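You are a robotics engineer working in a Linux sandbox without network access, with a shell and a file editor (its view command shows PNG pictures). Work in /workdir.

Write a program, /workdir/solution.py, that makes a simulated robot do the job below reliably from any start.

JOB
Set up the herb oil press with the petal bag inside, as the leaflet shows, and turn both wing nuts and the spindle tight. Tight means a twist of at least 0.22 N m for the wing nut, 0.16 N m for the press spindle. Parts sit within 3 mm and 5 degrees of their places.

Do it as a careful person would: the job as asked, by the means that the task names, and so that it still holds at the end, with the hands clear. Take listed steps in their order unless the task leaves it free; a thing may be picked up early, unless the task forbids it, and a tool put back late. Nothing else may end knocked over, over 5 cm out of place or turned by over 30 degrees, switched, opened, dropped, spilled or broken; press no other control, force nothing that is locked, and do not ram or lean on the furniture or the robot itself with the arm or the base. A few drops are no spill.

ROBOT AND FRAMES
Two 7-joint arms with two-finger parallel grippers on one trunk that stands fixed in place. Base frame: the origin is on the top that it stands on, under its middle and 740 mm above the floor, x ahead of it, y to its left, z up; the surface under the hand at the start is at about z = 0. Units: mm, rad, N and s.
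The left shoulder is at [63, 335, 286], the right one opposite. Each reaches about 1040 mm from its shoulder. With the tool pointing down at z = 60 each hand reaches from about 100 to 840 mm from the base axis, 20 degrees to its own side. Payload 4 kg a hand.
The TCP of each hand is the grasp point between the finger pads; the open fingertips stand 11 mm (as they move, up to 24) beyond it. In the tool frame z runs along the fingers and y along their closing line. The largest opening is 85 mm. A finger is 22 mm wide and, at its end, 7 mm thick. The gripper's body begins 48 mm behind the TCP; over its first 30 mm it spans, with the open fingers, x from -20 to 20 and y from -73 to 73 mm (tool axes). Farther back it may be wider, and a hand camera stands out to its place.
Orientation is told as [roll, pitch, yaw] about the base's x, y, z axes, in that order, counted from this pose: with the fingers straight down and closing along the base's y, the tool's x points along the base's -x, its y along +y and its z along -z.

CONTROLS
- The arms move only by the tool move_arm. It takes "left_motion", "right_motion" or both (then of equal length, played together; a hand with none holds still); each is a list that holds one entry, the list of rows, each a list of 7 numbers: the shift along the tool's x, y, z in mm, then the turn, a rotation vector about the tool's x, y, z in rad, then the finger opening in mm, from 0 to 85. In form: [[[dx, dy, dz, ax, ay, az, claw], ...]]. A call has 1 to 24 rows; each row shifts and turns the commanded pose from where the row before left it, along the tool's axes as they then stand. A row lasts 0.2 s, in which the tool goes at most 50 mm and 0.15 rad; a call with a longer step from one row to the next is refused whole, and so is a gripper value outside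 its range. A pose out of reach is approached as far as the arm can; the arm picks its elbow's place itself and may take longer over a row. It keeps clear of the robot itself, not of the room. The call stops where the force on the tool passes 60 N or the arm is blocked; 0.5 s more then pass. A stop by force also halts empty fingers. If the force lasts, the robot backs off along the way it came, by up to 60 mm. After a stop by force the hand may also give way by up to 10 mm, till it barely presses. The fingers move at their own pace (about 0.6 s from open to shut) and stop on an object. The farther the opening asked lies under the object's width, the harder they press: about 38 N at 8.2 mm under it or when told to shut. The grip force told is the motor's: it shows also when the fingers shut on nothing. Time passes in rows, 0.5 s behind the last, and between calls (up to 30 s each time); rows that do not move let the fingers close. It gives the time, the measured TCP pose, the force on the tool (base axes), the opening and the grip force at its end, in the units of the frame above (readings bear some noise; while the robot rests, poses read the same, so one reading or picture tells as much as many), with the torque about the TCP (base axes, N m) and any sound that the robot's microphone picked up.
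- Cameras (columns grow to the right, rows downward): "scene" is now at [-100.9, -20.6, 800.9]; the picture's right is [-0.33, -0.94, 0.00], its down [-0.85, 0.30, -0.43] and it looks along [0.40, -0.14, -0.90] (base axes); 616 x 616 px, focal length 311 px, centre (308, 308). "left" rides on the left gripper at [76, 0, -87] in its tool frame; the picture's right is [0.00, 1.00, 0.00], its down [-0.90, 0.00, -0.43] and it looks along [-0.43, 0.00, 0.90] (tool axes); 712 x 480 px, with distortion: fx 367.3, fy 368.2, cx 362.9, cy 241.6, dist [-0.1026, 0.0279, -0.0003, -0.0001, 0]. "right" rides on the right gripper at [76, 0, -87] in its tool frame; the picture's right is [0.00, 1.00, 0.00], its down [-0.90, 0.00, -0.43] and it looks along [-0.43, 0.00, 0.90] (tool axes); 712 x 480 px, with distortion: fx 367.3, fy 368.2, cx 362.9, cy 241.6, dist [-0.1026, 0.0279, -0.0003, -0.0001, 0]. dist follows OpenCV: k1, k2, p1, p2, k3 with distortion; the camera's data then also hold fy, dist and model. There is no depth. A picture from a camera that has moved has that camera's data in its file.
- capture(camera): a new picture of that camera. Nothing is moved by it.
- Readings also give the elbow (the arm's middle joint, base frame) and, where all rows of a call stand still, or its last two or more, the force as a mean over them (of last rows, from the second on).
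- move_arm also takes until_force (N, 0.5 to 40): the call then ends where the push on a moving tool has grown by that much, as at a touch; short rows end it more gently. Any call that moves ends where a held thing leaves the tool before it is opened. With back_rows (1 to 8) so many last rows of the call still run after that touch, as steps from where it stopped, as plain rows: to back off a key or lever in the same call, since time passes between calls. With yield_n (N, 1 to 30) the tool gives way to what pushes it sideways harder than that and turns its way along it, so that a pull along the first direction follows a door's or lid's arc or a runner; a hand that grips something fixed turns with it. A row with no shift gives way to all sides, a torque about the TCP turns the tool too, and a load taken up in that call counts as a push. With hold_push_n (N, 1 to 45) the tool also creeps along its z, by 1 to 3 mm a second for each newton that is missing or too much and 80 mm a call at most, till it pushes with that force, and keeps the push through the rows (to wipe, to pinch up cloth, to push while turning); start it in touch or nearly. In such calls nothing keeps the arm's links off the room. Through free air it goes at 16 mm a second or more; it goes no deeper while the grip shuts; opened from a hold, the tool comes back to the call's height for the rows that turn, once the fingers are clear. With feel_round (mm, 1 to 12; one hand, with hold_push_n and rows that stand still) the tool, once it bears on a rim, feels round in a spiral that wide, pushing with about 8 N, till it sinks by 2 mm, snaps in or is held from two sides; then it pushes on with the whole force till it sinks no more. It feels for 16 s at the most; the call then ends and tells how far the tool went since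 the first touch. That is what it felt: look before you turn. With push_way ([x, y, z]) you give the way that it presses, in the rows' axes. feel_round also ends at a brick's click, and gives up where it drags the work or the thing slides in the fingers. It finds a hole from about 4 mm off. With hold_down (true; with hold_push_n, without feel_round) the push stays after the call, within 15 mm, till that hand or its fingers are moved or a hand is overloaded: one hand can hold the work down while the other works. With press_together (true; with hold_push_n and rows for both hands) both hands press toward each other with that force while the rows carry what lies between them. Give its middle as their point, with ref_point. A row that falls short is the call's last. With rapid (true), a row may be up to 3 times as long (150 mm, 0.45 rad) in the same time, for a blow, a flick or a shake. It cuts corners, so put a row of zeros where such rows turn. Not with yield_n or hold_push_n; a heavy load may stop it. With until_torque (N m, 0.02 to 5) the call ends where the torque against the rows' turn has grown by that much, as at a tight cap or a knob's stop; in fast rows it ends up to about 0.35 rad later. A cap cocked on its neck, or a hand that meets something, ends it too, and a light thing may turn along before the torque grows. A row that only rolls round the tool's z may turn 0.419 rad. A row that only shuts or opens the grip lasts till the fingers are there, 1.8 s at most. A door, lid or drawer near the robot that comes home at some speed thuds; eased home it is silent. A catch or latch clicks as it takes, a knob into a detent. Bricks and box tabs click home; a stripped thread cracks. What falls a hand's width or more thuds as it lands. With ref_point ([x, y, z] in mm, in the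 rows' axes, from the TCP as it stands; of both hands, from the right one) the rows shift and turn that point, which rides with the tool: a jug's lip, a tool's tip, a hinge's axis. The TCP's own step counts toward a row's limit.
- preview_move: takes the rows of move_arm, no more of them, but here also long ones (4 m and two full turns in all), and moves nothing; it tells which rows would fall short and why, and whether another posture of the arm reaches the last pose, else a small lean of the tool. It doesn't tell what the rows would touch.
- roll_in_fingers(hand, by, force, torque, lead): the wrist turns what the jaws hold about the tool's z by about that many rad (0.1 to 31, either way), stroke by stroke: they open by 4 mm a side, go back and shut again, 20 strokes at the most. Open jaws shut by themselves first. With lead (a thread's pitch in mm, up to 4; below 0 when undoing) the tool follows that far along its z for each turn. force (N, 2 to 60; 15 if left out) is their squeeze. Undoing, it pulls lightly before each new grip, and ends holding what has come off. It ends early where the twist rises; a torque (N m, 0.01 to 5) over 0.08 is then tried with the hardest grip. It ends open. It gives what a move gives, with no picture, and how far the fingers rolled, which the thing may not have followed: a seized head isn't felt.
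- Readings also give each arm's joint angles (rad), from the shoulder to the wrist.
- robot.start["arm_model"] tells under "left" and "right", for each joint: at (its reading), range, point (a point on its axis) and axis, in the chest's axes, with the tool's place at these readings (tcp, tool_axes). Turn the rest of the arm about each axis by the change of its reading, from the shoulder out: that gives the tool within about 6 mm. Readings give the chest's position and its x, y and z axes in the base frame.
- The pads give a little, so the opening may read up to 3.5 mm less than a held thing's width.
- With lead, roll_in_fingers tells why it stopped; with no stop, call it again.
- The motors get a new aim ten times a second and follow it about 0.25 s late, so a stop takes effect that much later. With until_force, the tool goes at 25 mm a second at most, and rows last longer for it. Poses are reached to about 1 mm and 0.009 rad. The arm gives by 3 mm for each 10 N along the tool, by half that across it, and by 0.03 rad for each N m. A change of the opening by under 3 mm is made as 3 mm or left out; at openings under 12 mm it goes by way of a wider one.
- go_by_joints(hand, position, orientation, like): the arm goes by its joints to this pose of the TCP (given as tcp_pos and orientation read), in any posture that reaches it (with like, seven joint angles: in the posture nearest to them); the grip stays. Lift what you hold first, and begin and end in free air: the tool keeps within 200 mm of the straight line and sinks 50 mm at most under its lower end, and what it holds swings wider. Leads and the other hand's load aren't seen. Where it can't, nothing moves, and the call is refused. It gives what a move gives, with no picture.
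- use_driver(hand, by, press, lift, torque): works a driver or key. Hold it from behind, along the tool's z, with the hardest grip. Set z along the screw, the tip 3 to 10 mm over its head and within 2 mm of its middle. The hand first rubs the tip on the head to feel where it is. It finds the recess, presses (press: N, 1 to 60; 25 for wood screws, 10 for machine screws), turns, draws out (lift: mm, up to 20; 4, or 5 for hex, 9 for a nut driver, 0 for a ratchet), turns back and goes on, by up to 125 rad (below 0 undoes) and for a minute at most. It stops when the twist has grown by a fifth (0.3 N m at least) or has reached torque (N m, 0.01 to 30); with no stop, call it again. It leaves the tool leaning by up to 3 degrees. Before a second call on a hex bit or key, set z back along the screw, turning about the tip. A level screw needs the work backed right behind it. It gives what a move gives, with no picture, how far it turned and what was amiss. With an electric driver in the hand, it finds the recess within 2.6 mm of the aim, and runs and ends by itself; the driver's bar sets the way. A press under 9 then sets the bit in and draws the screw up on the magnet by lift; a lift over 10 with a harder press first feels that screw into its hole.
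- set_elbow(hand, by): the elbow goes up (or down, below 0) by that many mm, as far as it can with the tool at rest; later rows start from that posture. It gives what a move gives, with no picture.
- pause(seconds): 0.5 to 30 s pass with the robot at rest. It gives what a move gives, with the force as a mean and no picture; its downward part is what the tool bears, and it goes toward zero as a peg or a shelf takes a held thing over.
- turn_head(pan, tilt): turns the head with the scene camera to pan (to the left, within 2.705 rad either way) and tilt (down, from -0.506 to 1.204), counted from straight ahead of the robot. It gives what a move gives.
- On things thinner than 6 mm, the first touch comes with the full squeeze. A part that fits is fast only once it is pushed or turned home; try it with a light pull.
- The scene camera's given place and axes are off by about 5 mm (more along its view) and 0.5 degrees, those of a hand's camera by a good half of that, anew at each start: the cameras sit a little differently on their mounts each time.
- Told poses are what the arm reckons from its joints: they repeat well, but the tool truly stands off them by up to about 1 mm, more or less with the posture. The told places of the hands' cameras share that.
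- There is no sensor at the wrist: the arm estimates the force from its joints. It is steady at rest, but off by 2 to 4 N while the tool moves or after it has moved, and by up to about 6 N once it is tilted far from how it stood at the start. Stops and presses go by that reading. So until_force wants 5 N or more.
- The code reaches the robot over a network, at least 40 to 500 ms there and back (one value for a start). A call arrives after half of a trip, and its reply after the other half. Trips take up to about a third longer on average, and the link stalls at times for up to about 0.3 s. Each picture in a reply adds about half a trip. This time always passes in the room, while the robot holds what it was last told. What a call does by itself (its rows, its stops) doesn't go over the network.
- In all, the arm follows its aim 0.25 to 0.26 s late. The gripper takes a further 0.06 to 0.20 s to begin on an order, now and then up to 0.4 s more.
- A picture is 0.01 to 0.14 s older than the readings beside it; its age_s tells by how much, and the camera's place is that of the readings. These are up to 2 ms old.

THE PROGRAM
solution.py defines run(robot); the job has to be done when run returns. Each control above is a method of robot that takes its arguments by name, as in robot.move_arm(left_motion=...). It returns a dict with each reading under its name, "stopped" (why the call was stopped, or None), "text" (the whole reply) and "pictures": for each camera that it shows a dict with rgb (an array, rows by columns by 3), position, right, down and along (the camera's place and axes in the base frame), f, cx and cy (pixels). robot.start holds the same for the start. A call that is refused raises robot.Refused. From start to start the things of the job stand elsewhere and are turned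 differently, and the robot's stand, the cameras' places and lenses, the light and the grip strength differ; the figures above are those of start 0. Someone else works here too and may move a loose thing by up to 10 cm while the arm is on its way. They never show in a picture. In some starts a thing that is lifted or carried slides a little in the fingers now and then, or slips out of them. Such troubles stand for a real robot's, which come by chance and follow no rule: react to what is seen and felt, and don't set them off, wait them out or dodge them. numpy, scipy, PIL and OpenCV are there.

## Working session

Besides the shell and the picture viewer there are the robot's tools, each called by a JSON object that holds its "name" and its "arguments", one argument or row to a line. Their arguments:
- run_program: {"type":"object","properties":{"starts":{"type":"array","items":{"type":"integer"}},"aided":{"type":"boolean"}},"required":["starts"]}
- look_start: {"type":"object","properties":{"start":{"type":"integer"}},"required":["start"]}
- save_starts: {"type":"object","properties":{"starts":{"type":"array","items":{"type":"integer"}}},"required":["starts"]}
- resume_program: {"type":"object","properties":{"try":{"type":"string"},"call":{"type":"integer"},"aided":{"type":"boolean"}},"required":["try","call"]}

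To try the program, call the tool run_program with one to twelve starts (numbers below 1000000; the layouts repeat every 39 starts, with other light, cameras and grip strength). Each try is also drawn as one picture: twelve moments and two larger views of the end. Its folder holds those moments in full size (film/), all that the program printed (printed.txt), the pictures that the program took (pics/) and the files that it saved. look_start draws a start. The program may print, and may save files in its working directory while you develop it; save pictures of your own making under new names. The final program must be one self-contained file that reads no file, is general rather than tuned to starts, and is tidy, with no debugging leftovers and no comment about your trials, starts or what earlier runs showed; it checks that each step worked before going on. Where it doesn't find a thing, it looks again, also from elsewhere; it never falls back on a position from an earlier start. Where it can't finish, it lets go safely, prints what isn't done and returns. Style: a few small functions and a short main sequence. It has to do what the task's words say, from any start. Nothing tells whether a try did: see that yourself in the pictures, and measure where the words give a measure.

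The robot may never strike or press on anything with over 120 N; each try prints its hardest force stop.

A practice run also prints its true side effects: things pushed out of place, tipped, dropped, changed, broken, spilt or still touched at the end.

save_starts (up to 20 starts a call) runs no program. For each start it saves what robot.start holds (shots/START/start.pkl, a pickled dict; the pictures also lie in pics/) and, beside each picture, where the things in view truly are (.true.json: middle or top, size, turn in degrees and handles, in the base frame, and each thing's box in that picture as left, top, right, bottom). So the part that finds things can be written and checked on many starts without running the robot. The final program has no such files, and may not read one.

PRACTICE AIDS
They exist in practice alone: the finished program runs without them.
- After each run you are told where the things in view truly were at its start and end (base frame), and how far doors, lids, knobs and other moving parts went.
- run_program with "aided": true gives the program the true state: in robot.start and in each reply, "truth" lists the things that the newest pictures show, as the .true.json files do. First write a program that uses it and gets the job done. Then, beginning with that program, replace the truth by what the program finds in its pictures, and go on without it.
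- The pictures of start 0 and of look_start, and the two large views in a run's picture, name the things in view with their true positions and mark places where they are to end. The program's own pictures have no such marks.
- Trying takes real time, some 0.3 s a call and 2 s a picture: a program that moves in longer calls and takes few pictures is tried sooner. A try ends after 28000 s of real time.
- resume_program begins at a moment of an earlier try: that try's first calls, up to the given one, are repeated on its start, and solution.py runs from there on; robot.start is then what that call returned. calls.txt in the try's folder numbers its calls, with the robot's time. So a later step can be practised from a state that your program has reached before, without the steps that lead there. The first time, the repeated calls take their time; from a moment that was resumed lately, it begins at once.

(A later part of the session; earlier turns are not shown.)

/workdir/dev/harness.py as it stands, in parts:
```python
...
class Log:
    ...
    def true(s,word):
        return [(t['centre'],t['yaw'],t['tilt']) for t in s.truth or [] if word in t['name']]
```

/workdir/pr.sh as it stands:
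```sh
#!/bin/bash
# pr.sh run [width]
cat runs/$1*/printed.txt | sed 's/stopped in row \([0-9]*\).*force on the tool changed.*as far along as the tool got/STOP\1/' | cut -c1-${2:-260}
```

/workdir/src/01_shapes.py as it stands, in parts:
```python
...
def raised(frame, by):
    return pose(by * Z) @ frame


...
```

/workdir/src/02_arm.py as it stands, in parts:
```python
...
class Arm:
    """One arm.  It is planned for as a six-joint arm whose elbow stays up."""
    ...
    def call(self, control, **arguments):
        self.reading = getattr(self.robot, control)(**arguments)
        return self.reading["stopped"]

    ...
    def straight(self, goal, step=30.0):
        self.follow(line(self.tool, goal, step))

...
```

```bash
cd /workdir && ./pr.sh 015 210 | sed 's/q\[[^]]*\]//'
```

```text
  #1 t212.6 r 5  p[237.5,-27.3,160.0] o[-0.004,0.005,2.361] F[-0.4,2.8,1.8] Tz-0.02 op8/18.0 g20.2    [4.0|4]
[([238.0, -28.0, 143.0], -39.0, 0), ([273.0, -378.0, 21.0], 0.0, 0)]
  #2 t217.0 r 10  p[238.2,-28.1,159.0] o[0.004,-0.007,-1.279] F[0.4,1.5,-1.4] Tz-0.11 op21/21.1 g0.7    [5.4|9]
  #3 t220.9 r 8 {'until_torque': 0.33} p[238.1,-28.6,159.4] o[-0.006,0.0,1.861] F[1.9,1.7,-0.9] Tz0.02 op21/21.1 g1.4    [5.3|15]
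[([238.0, -28.0, 143.0], 140.0, 0), ([273.0, -378.0, 21.0], 0.0, 0)] [([238.0, -98.0, 70.0], -90.0, 0)]
  #4 t224.6 r 9  p[238.3,-28.4,159.4] o[0.0,-0.009,-1.274] F[-0.5,0.5,-1.3] Tz-0.12 op21/21.6 g0.0    [3.2|18]
  #5 t228.5 r 8 {'until_torque': 0.33} p[238.2,-28.1,160.3] o[0.0,0.0,1.86] F[1.1,3.5,0.0] Tz-0.02 op21/21.6 g0.8    [5.5|24]
[([238.0, -28.0, 142.0], -38.0, 0), ([273.0, -378.0, 21.0], 0.0, 0)] [([238.0, -98.0, 70.0], -90.0, 0)]
  #6 t232.1 r 9  p[238.2,-27.9,159.9] o[0.004,-0.007,-1.281] F[2.1,0.7,-1.6] Tz-0.1 op21/21.1 g0.3    [3.8|27]
  #7 t235.5 r 8 {'until_torque': 0.33} p[238.5,-28.3,160.2] o[-0.002,0.005,1.864] F[0.2,1.4,-1.9] Tz0.06 op21/20.8 g0.4    [5.8|33]
[([238.0, -28.0, 141.0], 141.0, 0), ([273.0, -378.0, 21.0], 0.0, 0)] [([238.0, -98.0, 70.0], -90.0, 0)]
  #8 t239.2 r 9  p[238.1,-28.2,160.0] o[-0.002,-0.007,-1.274] F[0.6,1.8,-0.8] Tz-0.05 op21/21.1 g0.9    [4.1|37]
  #9 t242.1 r 8 {'until_torque': 0.33} p[237.8,-28.0,159.6] o[0.0,0.002,1.864] F[0.8,3.5,-0.3] Tz0.02 op21/21.1 g0.7    [4.6|42]
[([238.0, -28.0, 141.0], -40.0, 0), ([273.0, -378.0, 21.0], 0.0, 0)] [([238.0, -98.0, 70.0], -90.0, 0)]
  #10 t245.8 r 9  p[237.5,-28.3,159.1] o[0.002,-0.007,-1.274] F[-0.6,1.5,-0.9] Tz0.0 op21/21.1 g0.0    [2.9|45]
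  #11 t248.6 r 8 {'until_torque': 0.33} p[237.5,-27.5,160.0] o[0.0,0.002,1.858] F[2.1,2.6,0.2] Tz-0.03 op21/21.6 g0.4    [3.9|49]
[([238.0, -28.0, 140.0], 142.0, 0), ([273.0, -378.0, 21.0], 0.0, 0)] [([238.0, -98.0, 70.0], -90.0, 0)]
  #12 t252.3 r 9  p[238.4,-28.1,159.6] o[0.004,-0.007,-1.281] F[-0.6,1.7,-0.6] Tz-0.07 op21/20.8 g0.4    [3.8|53]
  #13 t255.8 r 8 {'until_torque': 0.33} p[237.8,-28.0,159.9] o[0.0,0.005,1.86] F[-0.1,2.3,-0.4] Tz-0.12 op21/20.8 g0.2    [6.3|59]
[([238.0, -28.0, 139.0], -41.0, 0), ([273.0, -378.0, 21.0], 0.0, 0)] [([238.0, -98.0, 70.0], -90.0, 0)]
  #14 t259.6 r 9  p[237.7,-28.2,158.7] o[0.002,-0.009,-1.274] F[0.3,1.8,-0.3] Tz-0.01 op21/20.8 g0.0    [3.6|62]
  #15 t262.6 r 8 {'until_torque': 0.33} p[238.2,-28.0,159.6] o[0.0,0.005,1.861] F[-0.3,1.1,-1.2] Tz0.03 op21/20.8 g0.3    [5.8|68]
[([238.0, -28.0, 139.0], 140.0, 0), ([273.0, -378.0, 21.0], 0.0, 0)] [([238.0, -98.0, 70.0], -90.0, 0)]
  #16 t266.4 r 9  p[238.0,-28.1,159.6] o[0.002,-0.004,-1.279] F[1.5,2.0,-1.9] Tz0.07 op21/21.1 g0.1    [4.2|72]
  #17 t269.4 r 8 {'until_torque': 0.33} p[238.0,-28.2,159.4] o[-0.002,0.0,1.86] F[-0.1,2.6,-0.9] Tz-0.02 op21/21.1 g0.7    [5.9|78]
[([238.0, -28.0, 138.0], -40.0, 0), ([273.0, -378.0, 21.0], 0.0, 0)] [([238.0, -98.0, 70.0], -90.0, 0)]
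  #18 t273.1 r 9  p[238.1,-28.2,158.9] o[-0.002,-0.002,-1.281] F[-0.1,0.6,-1.2] Tz-0.08 op21/21.1 g0.2    [5.2|84]
  #19 t277.0 r 8 {'until_torque': 0.33} p[238.1,-28.6,159.7] o[0.0,0.007,1.862] F[0.2,1.7,-1.4] Tz-0.01 op21/21.6 g0.4    [10.7|94]
[([238.0, -28.0, 138.0], 139.0, 0), ([273.0, -378.0, 21.0], 0.0, 0)] [([238.0, -98.0, 70.0], -90.0, 0)]
  #20 t280.7 r 9  p[238.2,-28.4,158.9] o[0.002,-0.009,-1.278] F[0.3,0.4,-2.6] Tz-0.03 op21/21.6 g0.1    [4.5|99]
  #21 t283.7 r 8 {'until_torque': 0.33} p[237.7,-28.3,159.8] o[-0.005,0.003,1.861] F[0.0,3.5,-2.3] Tz0.04 op21/22.1 g1.1    [6.8|105]
[([238.0, -28.0, 137.0], -39.0, 0), ([273.0, -378.0, 21.0], 0.0, 0)] [([238.0, -98.0, 70.0], -90.0, 0)]
  #22 t287.4 r 9  p[238.0,-28.2,159.6] o[0.007,-0.003,-1.279] F[1.3,1.4,-2.5] Tz-0.09 op21/21.1 g0.6    [5.0|110]
  #23 t290.8 r 8 {'until_torque': 0.33} p[237.6,-28.0,160.2] o[-0.002,0.0,1.862] F[-0.2,1.8,-0.8] Tz0.02 op21/21.1 g0.6    [8.2|119]
[([238.0, -28.0, 136.0], 140.0, 0), ([273.0, -378.0, 21.0], 0.0, 0)] [([238.0, -98.0, 70.0], -90.0, 0)]
  #24 t294.6 r 9  p[238.2,-28.1,159.0] o[-0.004,-0.007,-1.274] F[0.0,-0.4,-1.4] Tz0.03 op21/21.1 g0.2    [4.8|123]
  #25 t297.2 r 8 {'until_torque': 0.33} p[236.9,-27.7,158.8] o[0.002,0.0,2.503] F[0.1,0.5,-1.6] Tz0.01 op21/19.9 g0.0  stopped in row 8 (right hand): the torque grew by the amoun
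[([238.0, -28.0, 136.0], -4.0, 0), ([273.0, -378.0, 21.0], 0.0, 0)] [([238.0, -98.0, 70.0], -90.0, 0)]
  #26 t298.0 r 1  p[237.1,-27.7,158.9] o[0.002,0.002,2.424] F[1.1,0.7,-1.2] Tz0.19 op21/22.3 g3.1    [1.4|132]
[([238.0, -28.0, 136.0], -4.0, 0), ([273.0, -378.0, 21.0], 0.0, 0)] [([238.0, -98.0, 70.0], -90.0, 0)] [-0.25  0.08  0.19]
  #27 t298.8 r 1  p[237.0,-27.7,158.8] o[0.002,0.002,2.356] F[0.4,0.0,0.3] Tz0.47 op21/24.8 g7.9    [1.5|133]
[([238.0, -28.0, 136.0], -5.0, 0), ([273.0, -378.0, 21.0], 0.0, 0)] [([238.0, -98.0, 70.0], -90.0, 0)] [-0.02  0.14  0.47]
  #28 t300.1 r 1  p[236.8,-27.7,158.7] o[0.003,0.0,2.287] F[-1.9,0.7,0.0] Tz0.63 op21/26.4 g14.3    [3.0|136]
[([238.0, -28.0, 136.0], -6.0, 0), ([273.0, -378.0, 21.0], 0.0, 0)] [([238.0, -98.0, 70.0], -90.0, 0)] [-0.09 -0.15  0.63]
  #29 t301.7 r pause {'seconds': 1} p[236.8,-27.7,158.7] o[0.003,-0.002,2.281] F[-2.8,0.4,1.3] Tz0.55 op/26.4 g13.5    [3.2|140]
  #30 t303.2 r 2  p[236.9,-28.0,159.3] o[0.005,0.0,2.761] F[0.5,0.2,-0.7] Tz0.04 op34/33.6 g0.2    [2.0|142]
  #31 t304.2 r 2  p[237.2,-28.1,209.7] o[0.003,0.0,2.759] F[-0.3,-0.2,-1.8] Tz-0.05 op34.0/33.6 g0.1    [0.9|142]
[([238.0, -28.0, 136.0], -7.0, 0), ([273.0, -378.0, 21.0], 0.0, 0)]
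plan nut 146 6.1 ('right', 42, 58, [[0.0, 0.38, -0.92], [-0.0, -5.43, 33.11]]) 2.4
  #32 t309.8 r 13  p[274.6,-400.8,83.3] o[-0.002,-0.396,1.573] F[-0.5,0.2,-0.9] Tz-0.01 op58.0/58.8 g0.0    [4.1|149]
  #33 t311.0 r 3  p[273.3,-383.2,41.0] o[0.002,-0.389,1.576] F[1.6,-0.2,-0.9] Tz0.09 op58.0/58.3 g0.0    [1.0|150]
  #34 t311.8 r 1  p[273.3,-383.3,42.5] o[0.0,-0.388,1.576] F[1.6,-0.2,-1.0] Tz0.11 op58.0/58.8 g0.0    [0.9|151]
  #35 t313.0 r 1  p[274.0,-383.3,43.4] o[0.002,-0.388,1.576] F[1.3,1.0,0.6] Tz0.14 op32.0/42.0 g21.9    [1.6|153]
pick err [-0.61 -1.   -1.14]
  #36 t314.4 r 4  p[273.8,-382.6,88.1] o[0.0,-0.388,1.576] F[0.3,0.9,-0.7] Tz0.12 op32.0/42.0 g22.0    [2.1|155]
[([238.0, -28.0, 136.0], -7.0, 0), ([274.0, -377.0, 65.0], 0.0, 0)]
  #37 t315.9 r 4  p[366.8,-475.3,69.4] o[0.005,-0.395,1.038] F[-0.3,1.3,-1.7] Tz-0.03 op32.0/42.0 g21.7    [3.0|158]
  #38 t316.9 r 2  p[366.9,-474.4,50.1] o[-0.007,-0.389,1.054] F[0.5,0.3,-0.9] Tz0.1 op32.0/42.0 g21.5    [1.7|159]
  #39 t318.4 r 4 {'until_force': 6} p[367.2,-474.2,42.9] o[-0.001,-0.396,1.054] F[-1.9,1.0,-0.2] Tz-0.06 op32.0/42.0 g22.3  STOP4  [2.2|162]
lowered nut [-0.1   0.49 -0.48] STOP4
  #40 t319.6 r 1  p[367.9,-474.6,43.2] o[-0.001,-0.396,1.054] F[-1.3,0.7,-0.5] Tz-0.08 op52.0/52.0 g0.1    [1.3|163]
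  #41 t320.8 r 3  p[358.7,-489.3,84.9] o[-0.003,-0.396,1.054] F[1.1,0.7,-1.0] Tz0.08 op52.0/52.0 g0.0    [1.1|164]
[([238.0, -28.0, 136.0], -7.0, 0), ([371.0, -470.0, 21.0], -30.0, 0)]
plan nut 20 5.8 ('right', 18, 34, [[-0.0, -0.0, -1.0], [0.0, 0.0, 28.28]]) 1.1
  #42 t324.9 r 12  p[370.7,-470.0,82.1] o[-0.002,-0.002,2.623] F[-0.9,-0.1,-1.5] Tz0.0 op34.0/34.0 g0.1    [3.6|169]
  #43 t326.4 r 4  p[369.3,-469.2,36.3] o[0.0,-0.004,2.622] F[-0.5,0.7,-1.0] Tz0.03 op34.0/34.0 g0.1    [1.6|170]
  #44 t327.6 r 1  p[369.4,-469.3,36.3] o[0.0,-0.004,2.622] F[-0.7,0.5,-0.8] Tz0.03 op8.0/18.0 g19.8    [1.5|172]
pick err [-0.52 -0.03  0.5 ]
  #45 t328.8 r 3  p[369.2,-469.7,81.5] o[0.0,0.0,2.621] F[0.1,0.2,-2.9] Tz-0.06 op8.0/18.0 g20.3    [2.2|174]
[([238.0, -28.0, 136.0], -7.0, 0), ([371.0, -470.0, 66.0], -30.0, 0)]
  #46 t332.0 r 12  p[237.1,-168.0,195.1] o[0.002,0.003,-2.353] F[1.2,1.2,-1.1] Tz0.02 op8.0/18.0 g20.3    [5.0|179]
  #47 t333.0 r 2  p[237.6,-168.7,173.7] o[0.002,0.003,-2.354] F[-0.8,0.8,-0.8] Tz0.1 op8.0/18.0 g19.6    [1.5|181]
  #48 t334.9 r 8 {'until_force': 6} p[236.9,-169.5,159.4] o[-0.005,-0.004,-2.363] F[-0.5,1.2,-0.8] Tz0.0 op8.0/18.0 g19.8  STOP7  [3.9|185]
lowered nut [-0.91 -1.12  5.62] STOP7
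  #49 t337.0 r 5  p[236.6,-167.2,158.9] o[-0.002,-0.005,2.627] F[-2.3,3.7,-1.2] Tz-0.06 op8/18.0 g20.5    [5.4|190]
[([238.0, -28.0, 136.0], -7.0, 0), ([238.0, -168.0, 143.0], -29.0, 0)]
  #50 t341.9 r 10  p[237.8,-168.5,158.4] o[0.0,0.003,-1.021] F[-0.1,0.2,-1.6] Tz0.01 op21/21.1 g0.1    [5.7|196]
  #51 t345.1 r 8 {'until_torque': 0.33} p[237.6,-168.4,158.1] o[-0.002,-0.002,2.115] F[0.9,2.9,-2.1] Tz0.16 op21/21.6 g0.7    [6.4|202]
[([238.0, -28.0, 136.0], -7.0, 0), ([238.0, -168.0, 143.0], 155.0, 0)] [([238.0, -98.0, 70.0], -90.0, 0)]
  #52 t349.1 r 9  p[238.1,-168.3,158.1] o[-0.005,0.0,-1.021] F[-0.6,0.2,-0.8] Tz-0.08 op21/21.1 g0.0    [4.5|207]
  #53 t352.2 r 8 {'until_torque': 0.33} p[237.6,-168.7,158.6] o[-0.006,-0.005,2.122] F[0.4,3.0,-2.4] Tz0.05 op21/21.6 g0.4    [5.6|212]
[([238.0, -28.0, 136.0], -7.0, 0), ([238.0, -168.0, 142.0], -26.0, 0)] [([238.0, -98.0, 70.0], -90.0, 0)]
  #54 t356.0 r 9  p[238.0,-168.3,158.7] o[-0.004,0.004,-1.019] F[1.1,1.1,-0.7] Tz-0.06 op21/20.8 g0.7    [3.9|216]
  #55 t359.0 r 8 {'until_torque': 0.33} p[238.2,-168.1,158.0] o[0.002,-0.007,2.115] F[0.3,2.6,-1.5] Tz-0.05 op21/21.1 g0.9    [5.8|222]
[([238.0, -28.0, 136.0], -7.0, 0), ([238.0, -168.0, 141.0], 156.0, 0)] [([238.0, -98.0, 70.0], -90.0, 0)]
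  #56 t363.0 r 9  p[237.7,-168.2,158.2] o[-0.002,0.005,-1.021] F[1.0,1.9,-0.3] Tz-0.03 op21/21.6 g0.6    [4.4|226]
  #57 t365.9 r 8 {'until_torque': 0.33} p[237.9,-168.4,158.2] o[0.002,-0.002,2.117] F[1.4,1.8,-1.2] Tz0.06 op21/21.6 g1.1    [6.4|233]
[([238.0, -28.0, 136.0], -7.0, 0), ([238.0, -168.0, 141.0], -25.0, 0)] [([238.0, -98.0, 70.0], -90.0, 0)]
  #58 t369.7 r 9  p[238.2,-168.6,158.3] o[-0.002,0.009,-1.023] F[0.4,2.0,-1.8] Tz-0.03 op21/21.6 g0.0    [5.1|238]
  #59 t372.6 r 8 {'until_torque': 0.33} p[238.1,-168.4,158.3] o[0.0,-0.005,2.119] F[0.3,2.7,-0.8] Tz0.05 op21/21.6 g0.8    [6.2|244]
[([238.0, -28.0, 136.0], -7.0, 0), ([238.0, -168.0, 140.0], 156.0, 0)] [([238.0, -98.0, 70.0], -90.0, 0)]
  #60 t376.6 r 9  p[238.2,-168.3,158.5] o[-0.005,0.004,-1.021] F[1.6,2.2,-1.4] Tz-0.06 op21/21.1 g1.1    [4.5|249]
  #61 t379.6 r 8 {'until_torque': 0.33} p[237.7,-168.2,158.3] o[0.003,-0.003,2.117] F[2.5,2.2,-2.7] Tz0.05 op21/20.8 g0.3    [5.8|254]
[([238.0, -28.0, 136.0], -7.0, 0), ([238.0, -168.0, 139.0], -26.0, 0)] [([238.0, -98.0, 70.0], -90.0, 0)]
  #62 t383.5 r 9  p[238.1,-168.4,158.8] o[0.0,0.004,-1.019] F[0.6,0.7,-2.7] Tz-0.01 op21/20.8 g0.1    [3.6|258]
  #63 t386.4 r 8 {'until_torque': 0.33} p[238.0,-168.3,158.4] o[0.0,-0.007,2.123] F[1.1,2.9,-2.1] Tz0.04 op21/21.1 g0.9    [6.3|264]
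[([238.0, -28.0, 136.0], -7.0, 0), ([238.0, -168.0, 139.0], 156.0, 0)] [([238.0, -98.0, 70.0], -90.0, 0)]
  #64 t390.4 r 9  p[238.0,-168.3,158.6] o[-0.007,0.004,-1.021] F[0.2,1.2,-1.2] Tz0.03 op21/21.6 g0.3    [3.8|268]
  #65 t393.4 r 8 {'until_torque': 0.33} p[237.8,-168.4,158.2] o[0.002,-0.002,2.12] F[0.0,2.2,-1.2] Tz-0.05 op21/21.6 g0.8    [4.6|273]
[([238.0, -28.0, 136.0], -7.0, 0), ([238.0, -168.0, 138.0], -25.0, 0)] [([238.0, -98.0, 70.0], -90.0, 0)]
  #66 t397.2 r 9  p[238.1,-168.6,158.3] o[-0.003,0.009,-1.023] F[0.1,0.8,-1.1] Tz0.07 op21/21.6 g0.4    [3.5|276]
  #67 t400.1 r 8 {'until_torque': 0.33} p[237.7,-168.5,158.2] o[0.004,-0.004,2.119] F[-0.5,1.9,-1.3] Tz-0.01 op21/21.6 g0.2    [6.1|282]
[([238.0, -28.0, 136.0], -6.0, 0), ([238.0, -168.0, 138.0], 155.0, 0)] [([238.0, -98.0, 70.0], -90.0, 0)]
  #68 t403.9 r 9  p[237.7,-168.6,158.7] o[-0.002,0.005,-1.021] F[1.0,2.1,-1.9] Tz-0.11 op21/21.1 g1.3    [3.7|286]
  #69 t408.1 r 8 {'until_torque': 0.33} p[237.9,-168.3,158.5] o[-0.002,-0.007,2.119] F[3.4,3.1,-2.3] Tz0.04 op21/21.1 g1.5    [6.8|293]
[([238.0, -28.0, 136.0], -6.0, 0), ([238.0, -168.0, 137.0], -24.0, 0)] [([238.0, -98.0, 70.0], -90.0, 0)]
  #70 t412.0 r 9  p[237.7,-168.8,158.8] o[-0.002,0.008,-1.019] F[0.1,3.3,-2.4] Tz0.01 op21/21.6 g0.8    [3.5|296]
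  #71 t415.0 r 8 {'until_torque': 0.33} p[238.0,-168.3,158.3] o[0.002,-0.002,2.119] F[1.4,1.9,-3.3] Tz-0.07 op21/21.6 g0.5    [4.7|301]
[([238.0, -28.0, 136.0], -6.0, 0), ([238.0, -168.0, 136.0], 156.0, 0)] [([238.0, -98.0, 70.0], -90.0, 0)]
  #72 t418.8 r 9  p[237.8,-168.4,158.5] o[0.0,0.009,-1.016] F[2.0,2.1,-1.0] Tz0.03 op21/21.1 g0.8    [3.0|304]
  #73 t421.5 r 8 {'until_torque': 0.33} p[237.5,-168.4,157.9] o[0.0,-0.007,2.749] F[0.6,0.7,-2.7] Tz0.0 op21/24.8 g0.1  stopped in row 8 (right hand): the torque grew by the amou
[([238.0, -28.0, 136.0], -6.0, 0), ([238.0, -168.0, 136.0], 10.0, 0)] [([238.0, -98.0, 70.0], -90.0, 0)]
  #74 t422.3 r 1  p[237.4,-168.3,157.8] o[0.0,-0.007,2.674] F[0.5,0.8,-2.0] Tz0.13 op21/22.8 g3.1    [1.0|309]
[([238.0, -28.0, 136.0], -6.0, 0), ([238.0, -168.0, 136.0], 10.0, 0)] [([238.0, -98.0, 70.0], -90.0, 0)] [-0.13  0.03  0.13]
  #75 t423.6 r 1  p[237.5,-168.3,157.7] o[0.0,-0.007,2.604] F[-0.1,0.8,-2.6] Tz0.52 op21/25.2 g9.1    [1.9|311]
[([238.0, -28.0, 136.0], -6.0, 0), ([238.0, -168.0, 136.0], 10.0, 0)] [([238.0, -98.0, 70.0], -90.0, 0)] [-0.38 -0.15  0.52]
  #76 t425.1 r pause {'seconds': 1} p[237.5,-168.3,157.7] o[0.0,-0.007,2.602] F[-0.2,0.7,-1.2] Tz0.42 op/25.2 g9.5    [2.5|314]
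  #77 t426.1 r 2  p[237.3,-167.9,157.1] o[-0.003,-0.007,3.091] F[0.0,0.7,-2.2] Tz0.06 op34/34.4 g0.1    [1.6|315]
  #78 t427.1 r 2  p[237.1,-168.5,207.7] o[-0.003,-0.002,3.089] F[0.4,1.9,-1.9] Tz-0.08 op34.0/34.4 g0.2    [0.7|316]
[([238.0, -28.0, 136.0], -6.0, 0), ([238.0, -168.0, 136.0], 10.0, 0)]
  #79 capture right  [0.9]
plan spindle 210 2.4 ('right', 41, 57, [[-0.0, 0.0, -1.0], [0.0, -0.0, 84.34]]) 2.3
  #80 t431.9 r 8  p[357.6,-338.4,137.6] o[0.004,-0.003,2.093] F[1.3,0.6,-0.6] Tz0.01 op57.0/57.1 g0.1    [3.4|323]
  #81 t433.1 r 3  p[358.1,-337.3,93.3] o[0.0,-0.002,2.095] F[0.3,0.6,-1.1] Tz-0.01 op57.0/57.1 g0.0    [1.4|324]
  #82 t433.9 r 1  p[358.2,-338.6,93.0] o[0.0,0.0,2.095] F[-0.1,0.9,-1.3] Tz0.09 op57.0/57.1 g0.1    [0.7|325]
  #83 t434.7 r 1  p[358.2,-337.2,93.1] o[0.0,0.0,2.095] F[-0.7,0.2,-1.6] Tz0.05 op57.0/57.1 g0.0    [0.6|325]
  #84 t435.9 r 1  p[358.2,-337.3,93.3] o[0.0,0.0,2.095] F[-1.1,0.1,-0.9] Tz0.02 op31.0/45.6 g22.8    [1.1|326]
pick err [-0.51 -0.52  0.04]
  #85 t437.3 r 4  p[358.1,-337.0,138.2] o[0.0,0.0,2.095] F[0.3,1.6,-1.9] Tz0.01 op31.0/45.6 g22.6    [1.8|328]
[([358.0, -337.0, 96.0], -180.0, 0)]
  #86 t440.1 r 10  p[236.2,-98.5,234.1] o[0.002,0.002,-3.138] F[1.1,0.2,-3.9] Tz0.02 op31.0/45.6 g22.7    [3.5|332]
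  #87 t441.1 r 2  p[237.9,-98.0,213.0] o[-0.005,0.002,3.142] F[0.3,1.3,-3.0] Tz-0.11 op31.0/45.6 g22.9    [1.4|333]
  #88 t442.6 r 8 {'until_force': 6} p[237.9,-98.8,204.8] o[-0.003,0.0,3.14] F[-1.3,0.9,-0.7] Tz0.01 op31.0/45.6 g22.5  STOP5  [3.0|336]
lowered spindle [ 0.41 -0.55 10.5 ] STOP5
  #89 capture right  [0.9]
```

```bash
cd /workdir
tail -3 runs/015_start35/calls.txt; cat > dev/exp4.py <<'E'
import sys; sys.path.insert(0,'/workdir/dev')
from harness import Log
import pickle
def run(robot):
    np.set_printoptions(precision=2,suppress=True,linewidth=200)
    s0=pickle.load(open('/workdir/shots/35/start.pkl','rb')); robot=Log(robot); robot.start={**s0,**robot.start}
    arm=Arm(robot,'right'); arm.opening=31
    for i in range(8):
        st=arm.call('roll_in_fingers',hand='right',by=12.5,force=10,torque=0.25,lead=1.75); print(robot.true('spindle'),robot.true('base'),robot.true('piston'))
        print(arm.reading['text'][arm.reading['text'].index('right_elbow'):])
        if 'twist' in arm.reading['text'] or 'torque ' in arm.reading['text']: 
            if i>1: break
    robot.capture(camera='right')
    arm.opening=60; arm.straight(raised(arm.tool,60)); robot.capture(camera='right')
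E
cat src/01_shapes.py src/02_arm.py src/04_plan.py dev/exp4.py > solution.py
```

```text
201 441.1 s move_arm
202 442.6 s move_arm
203 442.7 s capture
```

{"name": "resume_program", "arguments": {
  "try": "015_start35",
  "call": 202,
  "aided": true
}}

```text
start 35: the program ran to its end; ended at 466 s after 11 calls; force stops 0; side effects: none; picture: runs/016_start35/film.png
truly, at the start (base frame, mm): press base middle [238.0, -98.0, 70.0], turned -90.0 degrees; drip dish middle [212.0, 147.0, 22.0], turned -89.0 degrees; perforated cylinder middle [220.0, 247.0, 41.0], turned -89.0 degrees; petal bag middle [381.0, 135.0, 27.0], turned -176.0 degrees; wooden piston middle [418.0, 226.0, 29.0], turned -116.0 degrees; crossbar middle [273.0, -458.0, 24.0], turned 0.0 degrees; spacer sleeve middle [287.0, -416.0, 34.0], turned 109.0 degrees; spacer sleeve middle [351.0, -265.0, 34.0], turned 160.0 degrees; wing nut middle [188.0, -378.0, 21.0], turned 0.0 degrees; wing nut middle [273.0, -378.0, 21.0], turned 0.0 degrees; press spindle middle [358.0, -338.0, 51.0], turned 180.0 degrees; press leaflet middle [525.0, -98.0, 133.0], turned -91.0 degrees; screw board middle [273.0, -378.0, 19.0], turned -90.0 degrees
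truly, at the end (base frame, mm): press base middle [242.0, -98.0, 70.0], turned -87.0 degrees; drip dish middle [242.0, -99.0, 25.0], turned -102.0 degrees; perforated cylinder middle [244.0, -98.0, 48.0], turned -116.0 degrees; wooden piston middle [243.0, -99.0, 81.0], turned -174.0 degrees; crossbar middle [243.0, -99.0, 117.0], turned 93.0 degrees; spacer sleeve middle [238.0, -28.0, 85.0], turned -173.0 degrees; spacer sleeve middle [247.0, -168.0, 86.0], turned -167.0 degrees; wing nut middle [238.0, -28.0, 136.0], turned 2.0 degrees; wing nut middle [276.0, -386.0, 21.0], turned 26.0 degrees; press spindle middle [358.0, -338.0, 51.0], turned -180.0 degrees; press leaflet middle [525.0, -98.0, 133.0], turned -91.0 degrees; desk fan cord middle [371.0, 653.0, 171.0]; screw board middle [273.0, -378.0, 19.0], turned -90.0 degrees; dish board middle [271.0, 188.0, 5.0], turned -89.0 degrees; desk fan plug middle [636.0, 610.0, 290.0], turned -90.0 degrees
 nothing {'fingers rolled': 0.0,'strokes': 0} [2.2|11]
[([358.0, -338.0, 51.0], -180.0, 0)] [([242.0, -98.0, 70.0], -87.0, 0)] [([243.0, -99.0, 81.0], -174.0, 0)]
right_elbow: [151.0, -294.9, 694.9]
chest position: [-0.1, -0.0, 285.8]
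chest axes: [[1.0, 0.0, 0.0], [0.0, 1.0, 0.0], [0.0, 0.0, 1.0]]
head pan, tilt: [-0.164, 1.087]
fingers rolled: 0.0
strokes: 0
stopped: the jaws are shut, and hold nothing
  #6 t460.7 r roll_in_fingers {'by': 12.5,'force': 10,'torque': 0.25,'lead': 1.75} p[290.3,-105.5,181.3] o[0.012,-0.004,2.644] F[-0.8,0.8,-1.0] Tz-0.03 op/0.0 g18.4 q[0.4,0.2,-0.4,2.1,0.1,0.9,-1.4] the jaws are shut,and hold nothing {'fingers rolled': 0.0,'strokes': 0} [2.0|13]
[([358.0, -338.0, 51.0], -180.0, 0)] [([242.0, -98.0, 70.0], -87.0, 0)] [([243.0, -99.0, 81.0], -174.0, 0)]
right_elbow: [151.0, -294.9, 694.9]
chest position: [-0.1, -0.0, 285.8]
chest axes: [[1.0, 0.0, 0.0], [0.0, 1.0, 0.0], [0.0, 0.0, 1.0]]
head pan, tilt: [-0.164, 1.087]
fingers rolled: 0.0
strokes: 0
stopped: the jaws are shut, and hold nothing
  #7 t462.8 r roll_in_fingers {'by': 12.5,'force': 10,'torque': 0.25,'lead': 1.75} p[290.3,-105.5,181.3] o[0.012,-0.004,2.644] F[-0.8,0.8,-0.9] Tz-0.04 op/0.0 g18.4 q[0.4,0.2,-0.4,2.1,0.1,0.9,-1.4] the jaws are shut,and hold nothing {'fingers rolled': 0.0,'strokes': 0} [2.4|16]
[([358.0, -338.0, 51.0], -180.0, 0)] [([242.0, -98.0, 70.0], -87.0, 0)] [([243.0, -99.0, 81.0], -174.0, 0)]
right_elbow: [151.0, -294.9, 694.9]
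chest position: [-0.1, -0.0, 285.8]
chest axes: [[1.0, 0.0, 0.0], [0.0, 1.0, 0.0], [0.0, 0.0, 1.0]]
head pan, tilt: [-0.164, 1.087]
fingers rolled: 0.0
strokes: 0
stopped: the jaws are shut, and hold nothing
  #8 t464.9 r roll_in_fingers {'by': 12.5,'force': 10,'torque': 0.25,'lead': 1.75} p[290.3,-105.5,181.3] o[0.012,-0.004,2.644] F[-0.7,0.7,-1.0] Tz-0.04 op/0.0 g19.2 q[0.4,0.2,-0.4,2.1,0.1,0.9,-1.4] the jaws are shut,and hold nothing {'fingers rolled': 0.0,'strokes': 0} [2.5|18]
[([358.0, -338.0, 51.0], -180.0, 0)] [([242.0, -98.0, 70.0], -87.0, 0)] [([243.0, -99.0, 81.0], -174.0, 0)]
right_elbow: [151.0, -294.9, 694.9]
chest position: [-0.1, -0.0, 285.8]
chest axes: [[1.0, 0.0, 0.0], [0.0, 1.0, 0.0], [0.0, 0.0, 1.0]]
head pan, tilt: [-0.164, 1.087]
fingers rolled: 0.0
strokes: 0
stopped: the jaws are shut, and hold nothing
  #9 capture right  [1.0]
  #10 t466.2 r 2  p[290.5,-105.6,241.3] o[0.009,-0.002,2.644] F[-0.5,1.6,-1.6] Tz0.09 op60.0/60.4 g0.0 q[0.4,0.1,-0.4,2.0,0.1,1.1,-1.3]   [1.3|21]
  #11 capture right  [0.9]
```

```bash
cd /workdir && ./pr.sh 016 600 | grep -v '^chest\|^head\|^right_elbow'
```

```text
  #1 t450.3 r roll_in_fingers {'by': 12.5,'force': 10,'torque': 0.25,'lead': 1.75} p[290.3,-105.5,181.3] o[0.012,-0.004,2.644] F[-0.6,0.7,-0.8] Tz-0.04 op/0.0 g18.6 q[0.4,0.2,-0.4,2.1,0.1,0.9,-1.4] the jaws are shut,and hold nothing {'fingers rolled': 0.0,'strokes': 0} [2.6|3]
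[([358.0, -338.0, 51.0], -180.0, 0)] [([242.0, -98.0, 70.0], -87.0, 0)] [([243.0, -99.0, 81.0], -174.0, 0)]
fingers rolled: 0.0
strokes: 0
stopped: the jaws are shut, and hold nothing
  #2 t452.4 r roll_in_fingers {'by': 12.5,'force': 10,'torque': 0.25,'lead': 1.75} p[290.3,-105.5,181.3] o[0.012,-0.004,2.644] F[-0.7,0.8,-0.9] Tz-0.04 op/0.0 g18.8 q[0.4,0.2,-0.4,2.1,0.1,0.9,-1.4] the jaws are shut,and hold nothing {'fingers rolled': 0.0,'strokes': 0} [2.2|5]
[([358.0, -338.0, 51.0], -180.0, 0)] [([242.0, -98.0, 70.0], -87.0, 0)] [([243.0, -99.0, 81.0], -174.0, 0)]
fingers rolled: 0.0
strokes: 0
stopped: the jaws are shut, and hold nothing
  #3 t454.4 r roll_in_fingers {'by': 12.5,'force': 10,'torque': 0.25,'lead': 1.75} p[290.3,-105.5,181.3] o[0.012,-0.004,2.644] F[-0.8,0.7,-0.9] Tz-0.04 op/0.0 g19.2 q[0.4,0.2,-0.4,2.1,0.1,0.9,-1.4] the jaws are shut,and hold nothing {'fingers rolled': 0.0,'strokes': 0} [2.2|7]
[([358.0, -338.0, 51.0], -180.0, 0)] [([242.0, -98.0, 70.0], -87.0, 0)] [([243.0, -99.0, 81.0], -174.0, 0)]
fingers rolled: 0.0
strokes: 0
stopped: the jaws are shut, and hold nothing
  #4 t456.5 r roll_in_fingers {'by': 12.5,'force': 10,'torque': 0.25,'lead': 1.75} p[290.3,-105.5,181.3] o[0.012,-0.004,2.644] F[-0.8,0.8,-1.0] Tz-0.04 op/0.0 g18.5 q[0.4,0.2,-0.4,2.1,0.1,0.9,-1.4] the jaws are shut,and hold nothing {'fingers rolled': 0.0,'strokes': 0} [2.3|9]
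[([358.0, -338.0, 51.0], -180.0, 0)] [([242.0, -98.0, 70.0], -87.0, 0)] [([243.0, -99.0, 81.0], -174.0, 0)]
fingers rolled: 0.0
strokes: 0
stopped: the jaws are shut, and hold nothing
  #5 t458.6 r roll_in_fingers {'by': 12.5,'force': 10,'torque': 0.25,'lead': 1.75} p[290.3,-105.4,181.3] o[0.012,-0.004,2.644] F[-0.8,0.7,-1.0] Tz-0.04 op/0.0 g18.2 q[0.4,0.2,-0.4,2.1,0.1,0.9,-1.4] the jaws are shut,and hold nothing {'fingers rolled': 0.0,'strokes': 0} [2.2|11]
[([358.0, -338.0, 51.0], -180.0, 0)] [([242.0, -98.0, 70.0], -87.0, 0)] [([243.0, -99.0, 81.0], -174.0, 0)]
fingers rolled: 0.0
strokes: 0
stopped: the jaws are shut, and hold nothing
  #6 t460.7 r roll_in_fingers {'by': 12.5,'force': 10,'torque': 0.25,'lead': 1.75} p[290.3,-105.5,181.3] o[0.012,-0.004,2.644] F[-0.8,0.8,-1.0] Tz-0.03 op/0.0 g18.4 q[0.4,0.2,-0.4,2.1,0.1,0.9,-1.4] the jaws are shut,and hold nothing {'fingers rolled': 0.0,'strokes': 0} [2.0|13]
[([358.0, -338.0, 51.0], -180.0, 0)] [([242.0, -98.0, 70.0], -87.0, 0)] [([243.0, -99.0, 81.0], -174.0, 0)]
fingers rolled: 0.0
strokes: 0
stopped: the jaws are shut, and hold nothing
  #7 t462.8 r roll_in_fingers {'by': 12.5,'force': 10,'torque': 0.25,'lead': 1.75} p[290.3,-105.5,181.3] o[0.012,-0.004,2.644] F[-0.8,0.8,-0.9] Tz-0.04 op/0.0 g18.4 q[0.4,0.2,-0.4,2.1,0.1,0.9,-1.4] the jaws are shut,and hold nothing {'fingers rolled': 0.0,'strokes': 0} [2.4|16]
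[([358.0, -338.0, 51.0], -180.0, 0)] [([242.0, -98.0, 70.0], -87.0, 0)] [([243.0, -99.0, 81.0], -174.0, 0)]
fingers rolled: 0.0
strokes: 0
stopped: the jaws are shut, and hold nothing
  #8 t464.9 r roll_in_fingers {'by': 12.5,'force': 10,'torque': 0.25,'lead': 1.75} p[290.3,-105.5,181.3] o[0.012,-0.004,2.644] F[-0.7,0.7,-1.0] Tz-0.04 op/0.0 g19.2 q[0.4,0.2,-0.4,2.1,0.1,0.9,-1.4] the jaws are shut,and hold nothing {'fingers rolled': 0.0,'strokes': 0} [2.5|18]
[([358.0, -338.0, 51.0], -180.0, 0)] [([242.0, -98.0, 70.0], -87.0, 0)] [([243.0, -99.0, 81.0], -174.0, 0)]
fingers rolled: 0.0
strokes: 0
stopped: the jaws are shut, and hold nothing
  #9 capture right  [1.0]
  #10 t466.2 r 2  p[290.5,-105.6,241.3] o[0.009,-0.002,2.644] F[-0.5,1.6,-1.6] Tz0.09 op60.0/60.4 g0.0 q[0.4,0.1,-0.4,2.0,0.1,1.1,-1.3]   [1.3|21]
  #11 capture right  [0.9]
```

```bash
cd /workdir
cat >> dev/exp3.py <<'E'
    for i in range(8):
        st=arm.call('roll_in_fingers',hand='right',by=12.5,force=10,torque=0.25,lead=1.75); print(robot.true('spindle'),robot.true('base'),robot.true('piston'))
        print(arm.reading['text'][arm.reading['text'].index('head pan'):])
        if st: break
    robot.capture(camera='right')
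    arm.opening=60; arm.straight(raised(arm.tool,60)); robot.capture(camera='right')
E
cat src/01_shapes.py src/02_arm.py src/04_plan.py dev/exp3.py > solution.py
```

```text
(no output)
```

{"name": "resume_program", "arguments": {
  "try": "011_start35",
  "call": 114,
  "aided": true
}}

```text
start 35: the program ran to its end; ended at 570 s after 98 calls; force stops 0; side effects: none; picture: runs/017_start35/film.png
truly, at the start (base frame, mm): press base middle [238.0, -98.0, 70.0], turned -90.0 degrees; drip dish middle [212.0, 147.0, 22.0], turned -89.0 degrees; perforated cylinder middle [220.0, 247.0, 41.0], turned -89.0 degrees; petal bag middle [381.0, 135.0, 27.0], turned -176.0 degrees; wooden piston middle [418.0, 226.0, 29.0], turned -116.0 degrees; crossbar middle [273.0, -458.0, 24.0], turned 0.0 degrees; spacer sleeve middle [287.0, -416.0, 34.0], turned 109.0 degrees; spacer sleeve middle [351.0, -265.0, 34.0], turned 160.0 degrees; wing nut middle [188.0, -378.0, 21.0], turned 0.0 degrees; wing nut middle [273.0, -378.0, 21.0], turned 0.0 degrees; press spindle middle [358.0, -338.0, 51.0], turned 180.0 degrees; press leaflet middle [525.0, -98.0, 133.0], turned -91.0 degrees; screw board middle [273.0, -378.0, 19.0], turned -90.0 degrees
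truly, at the end (base frame, mm): press base middle [238.0, -98.0, 70.0], turned -90.0 degrees; drip dish middle [238.0, -98.0, 25.0], turned -105.0 degrees; perforated cylinder middle [239.0, -98.0, 48.0], turned -119.0 degrees; wooden piston middle [239.0, -98.0, 81.0], turned -177.0 degrees; crossbar middle [238.0, -99.0, 117.0], turned 90.0 degrees; spacer sleeve middle [238.0, -28.0, 85.0], turned -176.0 degrees; spacer sleeve middle [238.0, -168.0, 85.0], turned -170.0 degrees; wing nut middle [238.0, -28.0, 136.0], turned -4.0 degrees; wing nut middle [238.0, -168.0, 136.0], turned -8.0 degrees; press spindle middle [238.0, -99.0, 147.0], turned -114.0 degrees; press leaflet middle [525.0, -98.0, 133.0], turned -91.0 degrees; desk fan cord middle [371.0, 653.0, 171.0]; screw board middle [273.0, -378.0, 19.0], turned -90.0 degrees; dish board middle [271.0, 188.0, 5.0], turned -89.0 degrees; desk fan plug middle [636.0, 610.0, 290.0], turned -90.0 degrees
6]
  #87 t434.6 r 4  p[357.9,-338.4,139.1] o[0.002,0.002,2.096] F[-0.1,-0.7,-3.3] Tz-0.02 op31.0/45.6 g22.3 q[-0.7,0.3,-0.8,2.2,0.4,0.7,-1.4]   [1.3|308]
[([358.0, -339.0, 96.0], 180.0, 0)]
  #88 t437.4 r 10  p[238.0,-97.9,235.0] o[-0.007,0.003,-3.138] F[0.0,1.1,-1.7] Tz-0.07 op31.0/45.6 g22.7 q[-0.2,0.2,-1.3,2.0,0.2,1.0,-1.2]   [2.6|311]
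  #89 t438.4 r 2  p[238.1,-98.0,212.8] o[0.005,-0.002,-3.142] F[-1.0,2.2,-1.6] Tz0.06 op31.0/45.6 g23.1 q[-0.1,0.3,-1.2,2.1,0.3,1.0,-1.3]   [0.9|311]
  #90 t439.2 r 1  p[237.9,-98.5,214.3] o[0.005,-0.002,-3.142] F[-1.2,2.6,-2.2] Tz0.0 op31.0/45.6 g22.8 q[-0.1,0.3,-1.2,2.1,0.3,1.0,-1.3]   [0.7|312]
  #91 t439.9 r 1  p[238.3,-97.3,213.8] o[0.005,-0.002,3.142] F[-1.0,2.4,-2.9] Tz-0.08 op31.0/45.6 g23.1 q[-0.1,0.3,-1.2,2.1,0.3,1.0,-1.3]   [1.0|313]
  #92 t441.4 r 8 {'until_force': 6} p[238.1,-98.8,205.3] o[0.005,-0.002,-3.142] F[0.5,0.8,-1.3] Tz-0.1 op31.0/45.6 g22.7 q[-0.1,0.3,-1.2,2.1,0.3,1.0,-1.3] stopped in row 4 (right hand): the force on the tool changed by as much as was asked; the commanded pose now lies on the row's line,as far along as the tool got  [1.9|315]
lowered spindle [-0.07 -1.22 10.5 ] stopped in row 4 (right hand): the force on the tool changed by as much as was asked; the commanded pose now lies on the row's line, as far along as the tool got
  #93 capture right  [1.0]
  #94 t500.0 r roll_in_fingers {'by': 12.5,'force': 10,'torque': 0.25,'lead': 1.75} p[238.4,-98.9,197.5] o[-0.014,-0.01,-3.084] F[-0.4,0.3,-2.1] Tz-0.01 op/67.6 g0.1 q[0.4,0.1,-0.6,2.1,0.1,0.9,-0.9]  {'fingers rolled': 12.497,'strokes': 6} [78.4|394]
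[([238.0, -99.0, 155.0], -116.0, 0)] [([238.0, -98.0, 70.0], -90.0, 0)] [([239.0, -98.0, 81.0], -177.0, 0)]
head pan, tilt: [-0.164, 1.087]
fingers rolled: 12.497
strokes: 6
  #95 t568.9 r roll_in_fingers {'by': 12.5,'force': 10,'torque': 0.25,'lead': 1.75} p[238.5,-99.1,189.8] o[-0.019,0.0,-2.017] F[0.0,0.4,-1.8] Tz-0.01 op/67.6 g0.1 q[0.4,0.2,-0.6,2.1,0.1,0.9,0.1] the twist at the wrist rose to the torque asked for {'fingers rolled': 11.833,'strokes': 7} [78.7|473]
[([238.0, -99.0, 147.0], -114.0, 0)] [([238.0, -98.0, 70.0], -90.0, 0)] [([239.0, -98.0, 81.0], -177.0, 0)]
head pan, tilt: [-0.164, 1.087]
fingers rolled: 11.833
strokes: 7
stopped: the twist at the wrist rose to the torque asked for
  #96 capture right  [1.2]
  #97 t570.0 r 2  p[238.3,-99.7,250.4] o[-0.018,0.002,-2.017] F[0.3,1.4,-2.3] Tz-0.1 op60.0/60.4 g0.1 q[0.3,0.1,-0.6,2.0,0.0,1.1,0.2]   [0.7|475]
  #98 capture right  [0.8]
```

```bash
cd /workdir && ./pr.sh 017 500 | sed -n '/plan spindle/,$p' | grep -v '^chest\|^head\|^right_elbow'
```

```text
plan spindle 210 2.3 ('right', 41, 57, [[-0.0, 0.0, -1.0], [0.0, -0.0, 84.34]]) 1.8
  #83 t430.1 r 6  p[356.9,-337.8,137.8] o[0.002,0.002,2.096] F[0.2,0.6,-1.3] Tz-0.01 op57.0/57.1 g0.0 q[-0.7,0.3,-0.8,2.2,0.4,0.7,-1.4]   [2.8|303]
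  #84 t431.3 r 3  p[358.7,-338.3,93.5] o[0.002,0.0,2.098] F[0.5,1.8,-1.8] Tz0.0 op57.0/57.1 g0.0 q[-0.5,0.5,-0.7,2.3,0.5,0.6,-1.6]   [0.8|304]
  #85 t432.1 r 1  p[357.8,-338.0,93.6] o[0.002,0.002,2.098] F[0.2,1.7,-1.4] Tz0.0 op57.0/57.1 g0.0 q[-0.5,0.4,-0.6,2.3,0.5,0.6,-1.6]   [0.9|305]
  #86 t433.2 r 1  p[358.0,-338.0,93.8] o[0.002,0.002,2.098] F[0.3,1.6,-1.0] Tz-0.02 op31.0/45.6 g23.1 q[-0.5,0.4,-0.6,2.3,0.5,0.6,-1.6]   [1.4|307]
pick err [ 0.    0.   -0.46]
  #87 t434.6 r 4  p[357.9,-338.4,139.1] o[0.002,0.002,2.096] F[-0.1,-0.7,-3.3] Tz-0.02 op31.0/45.6 g22.3 q[-0.7,0.3,-0.8,2.2,0.4,0.7,-1.4]   [1.3|308]
[([358.0, -339.0, 96.0], 180.0, 0)]
  #88 t437.4 r 10  p[238.0,-97.9,235.0] o[-0.007,0.003,-3.138] F[0.0,1.1,-1.7] Tz-0.07 op31.0/45.6 g22.7 q[-0.2,0.2,-1.3,2.0,0.2,1.0,-1.2]   [2.6|311]
  #89 t438.4 r 2  p[238.1,-98.0,212.8] o[0.005,-0.002,-3.142] F[-1.0,2.2,-1.6] Tz0.06 op31.0/45.6 g23.1 q[-0.1,0.3,-1.2,2.1,0.3,1.0,-1.3]   [0.9|311]
  #90 t439.2 r 1  p[237.9,-98.5,214.3] o[0.005,-0.002,-3.142] F[-1.2,2.6,-2.2] Tz0.0 op31.0/45.6 g22.8 q[-0.1,0.3,-1.2,2.1,0.3,1.0,-1.3]   [0.7|312]
  #91 t439.9 r 1  p[238.3,-97.3,213.8] o[0.005,-0.002,3.142] F[-1.0,2.4,-2.9] Tz-0.08 op31.0/45.6 g23.1 q[-0.1,0.3,-1.2,2.1,0.3,1.0,-1.3]   [1.0|313]
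  #92 t441.4 r 8 {'until_force': 6} p[238.1,-98.8,205.3] o[0.005,-0.002,-3.142] F[0.5,0.8,-1.3] Tz-0.1 op31.0/45.6 g22.7 q[-0.1,0.3,-1.2,2.1,0.3,1.0,-1.3] STOP4  [1.9|315]
lowered spindle [-0.07 -1.22 10.5 ] STOP4
  #93 capture right  [1.0]
  #94 t500.0 r roll_in_fingers {'by': 12.5,'force': 10,'torque': 0.25,'lead': 1.75} p[238.4,-98.9,197.5] o[-0.014,-0.01,-3.084] F[-0.4,0.3,-2.1] Tz-0.01 op/67.6 g0.1 q[0.4,0.1,-0.6,2.1,0.1,0.9,-0.9]  {'fingers rolled': 12.497,'strokes': 6} [78.4|394]
[([238.0, -99.0, 155.0], -116.0, 0)] [([238.0, -98.0, 70.0], -90.0, 0)] [([239.0, -98.0, 81.0], -177.0, 0)]
fingers rolled: 12.497
strokes: 6
  #95 t568.9 r roll_in_fingers {'by': 12.5,'force': 10,'torque': 0.25,'lead': 1.75} p[238.5,-99.1,189.8] o[-0.019,0.0,-2.017] F[0.0,0.4,-1.8] Tz-0.01 op/67.6 g0.1 q[0.4,0.2,-0.6,2.1,0.1,0.9,0.1] the twist at the wrist rose to the torque asked for {'fingers rolled': 11.833,'strokes': 7} [78.7|473]
[([238.0, -99.0, 147.0], -114.0, 0)] [([238.0, -98.0, 70.0], -90.0, 0)] [([239.0, -98.0, 81.0], -177.0, 0)]
fingers rolled: 11.833
strokes: 7
stopped: the twist at the wrist rose to the torque asked for
  #96 capture right  [1.2]
  #97 t570.0 r 2  p[238.3,-99.7,250.4] o[-0.018,0.002,-2.017] F[0.3,1.4,-2.3] Tz-0.1 op60.0/60.4 g0.1 q[0.3,0.1,-0.6,2.0,0.0,1.1,0.2]   [0.7|475]
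  #98 capture right  [0.8]
```

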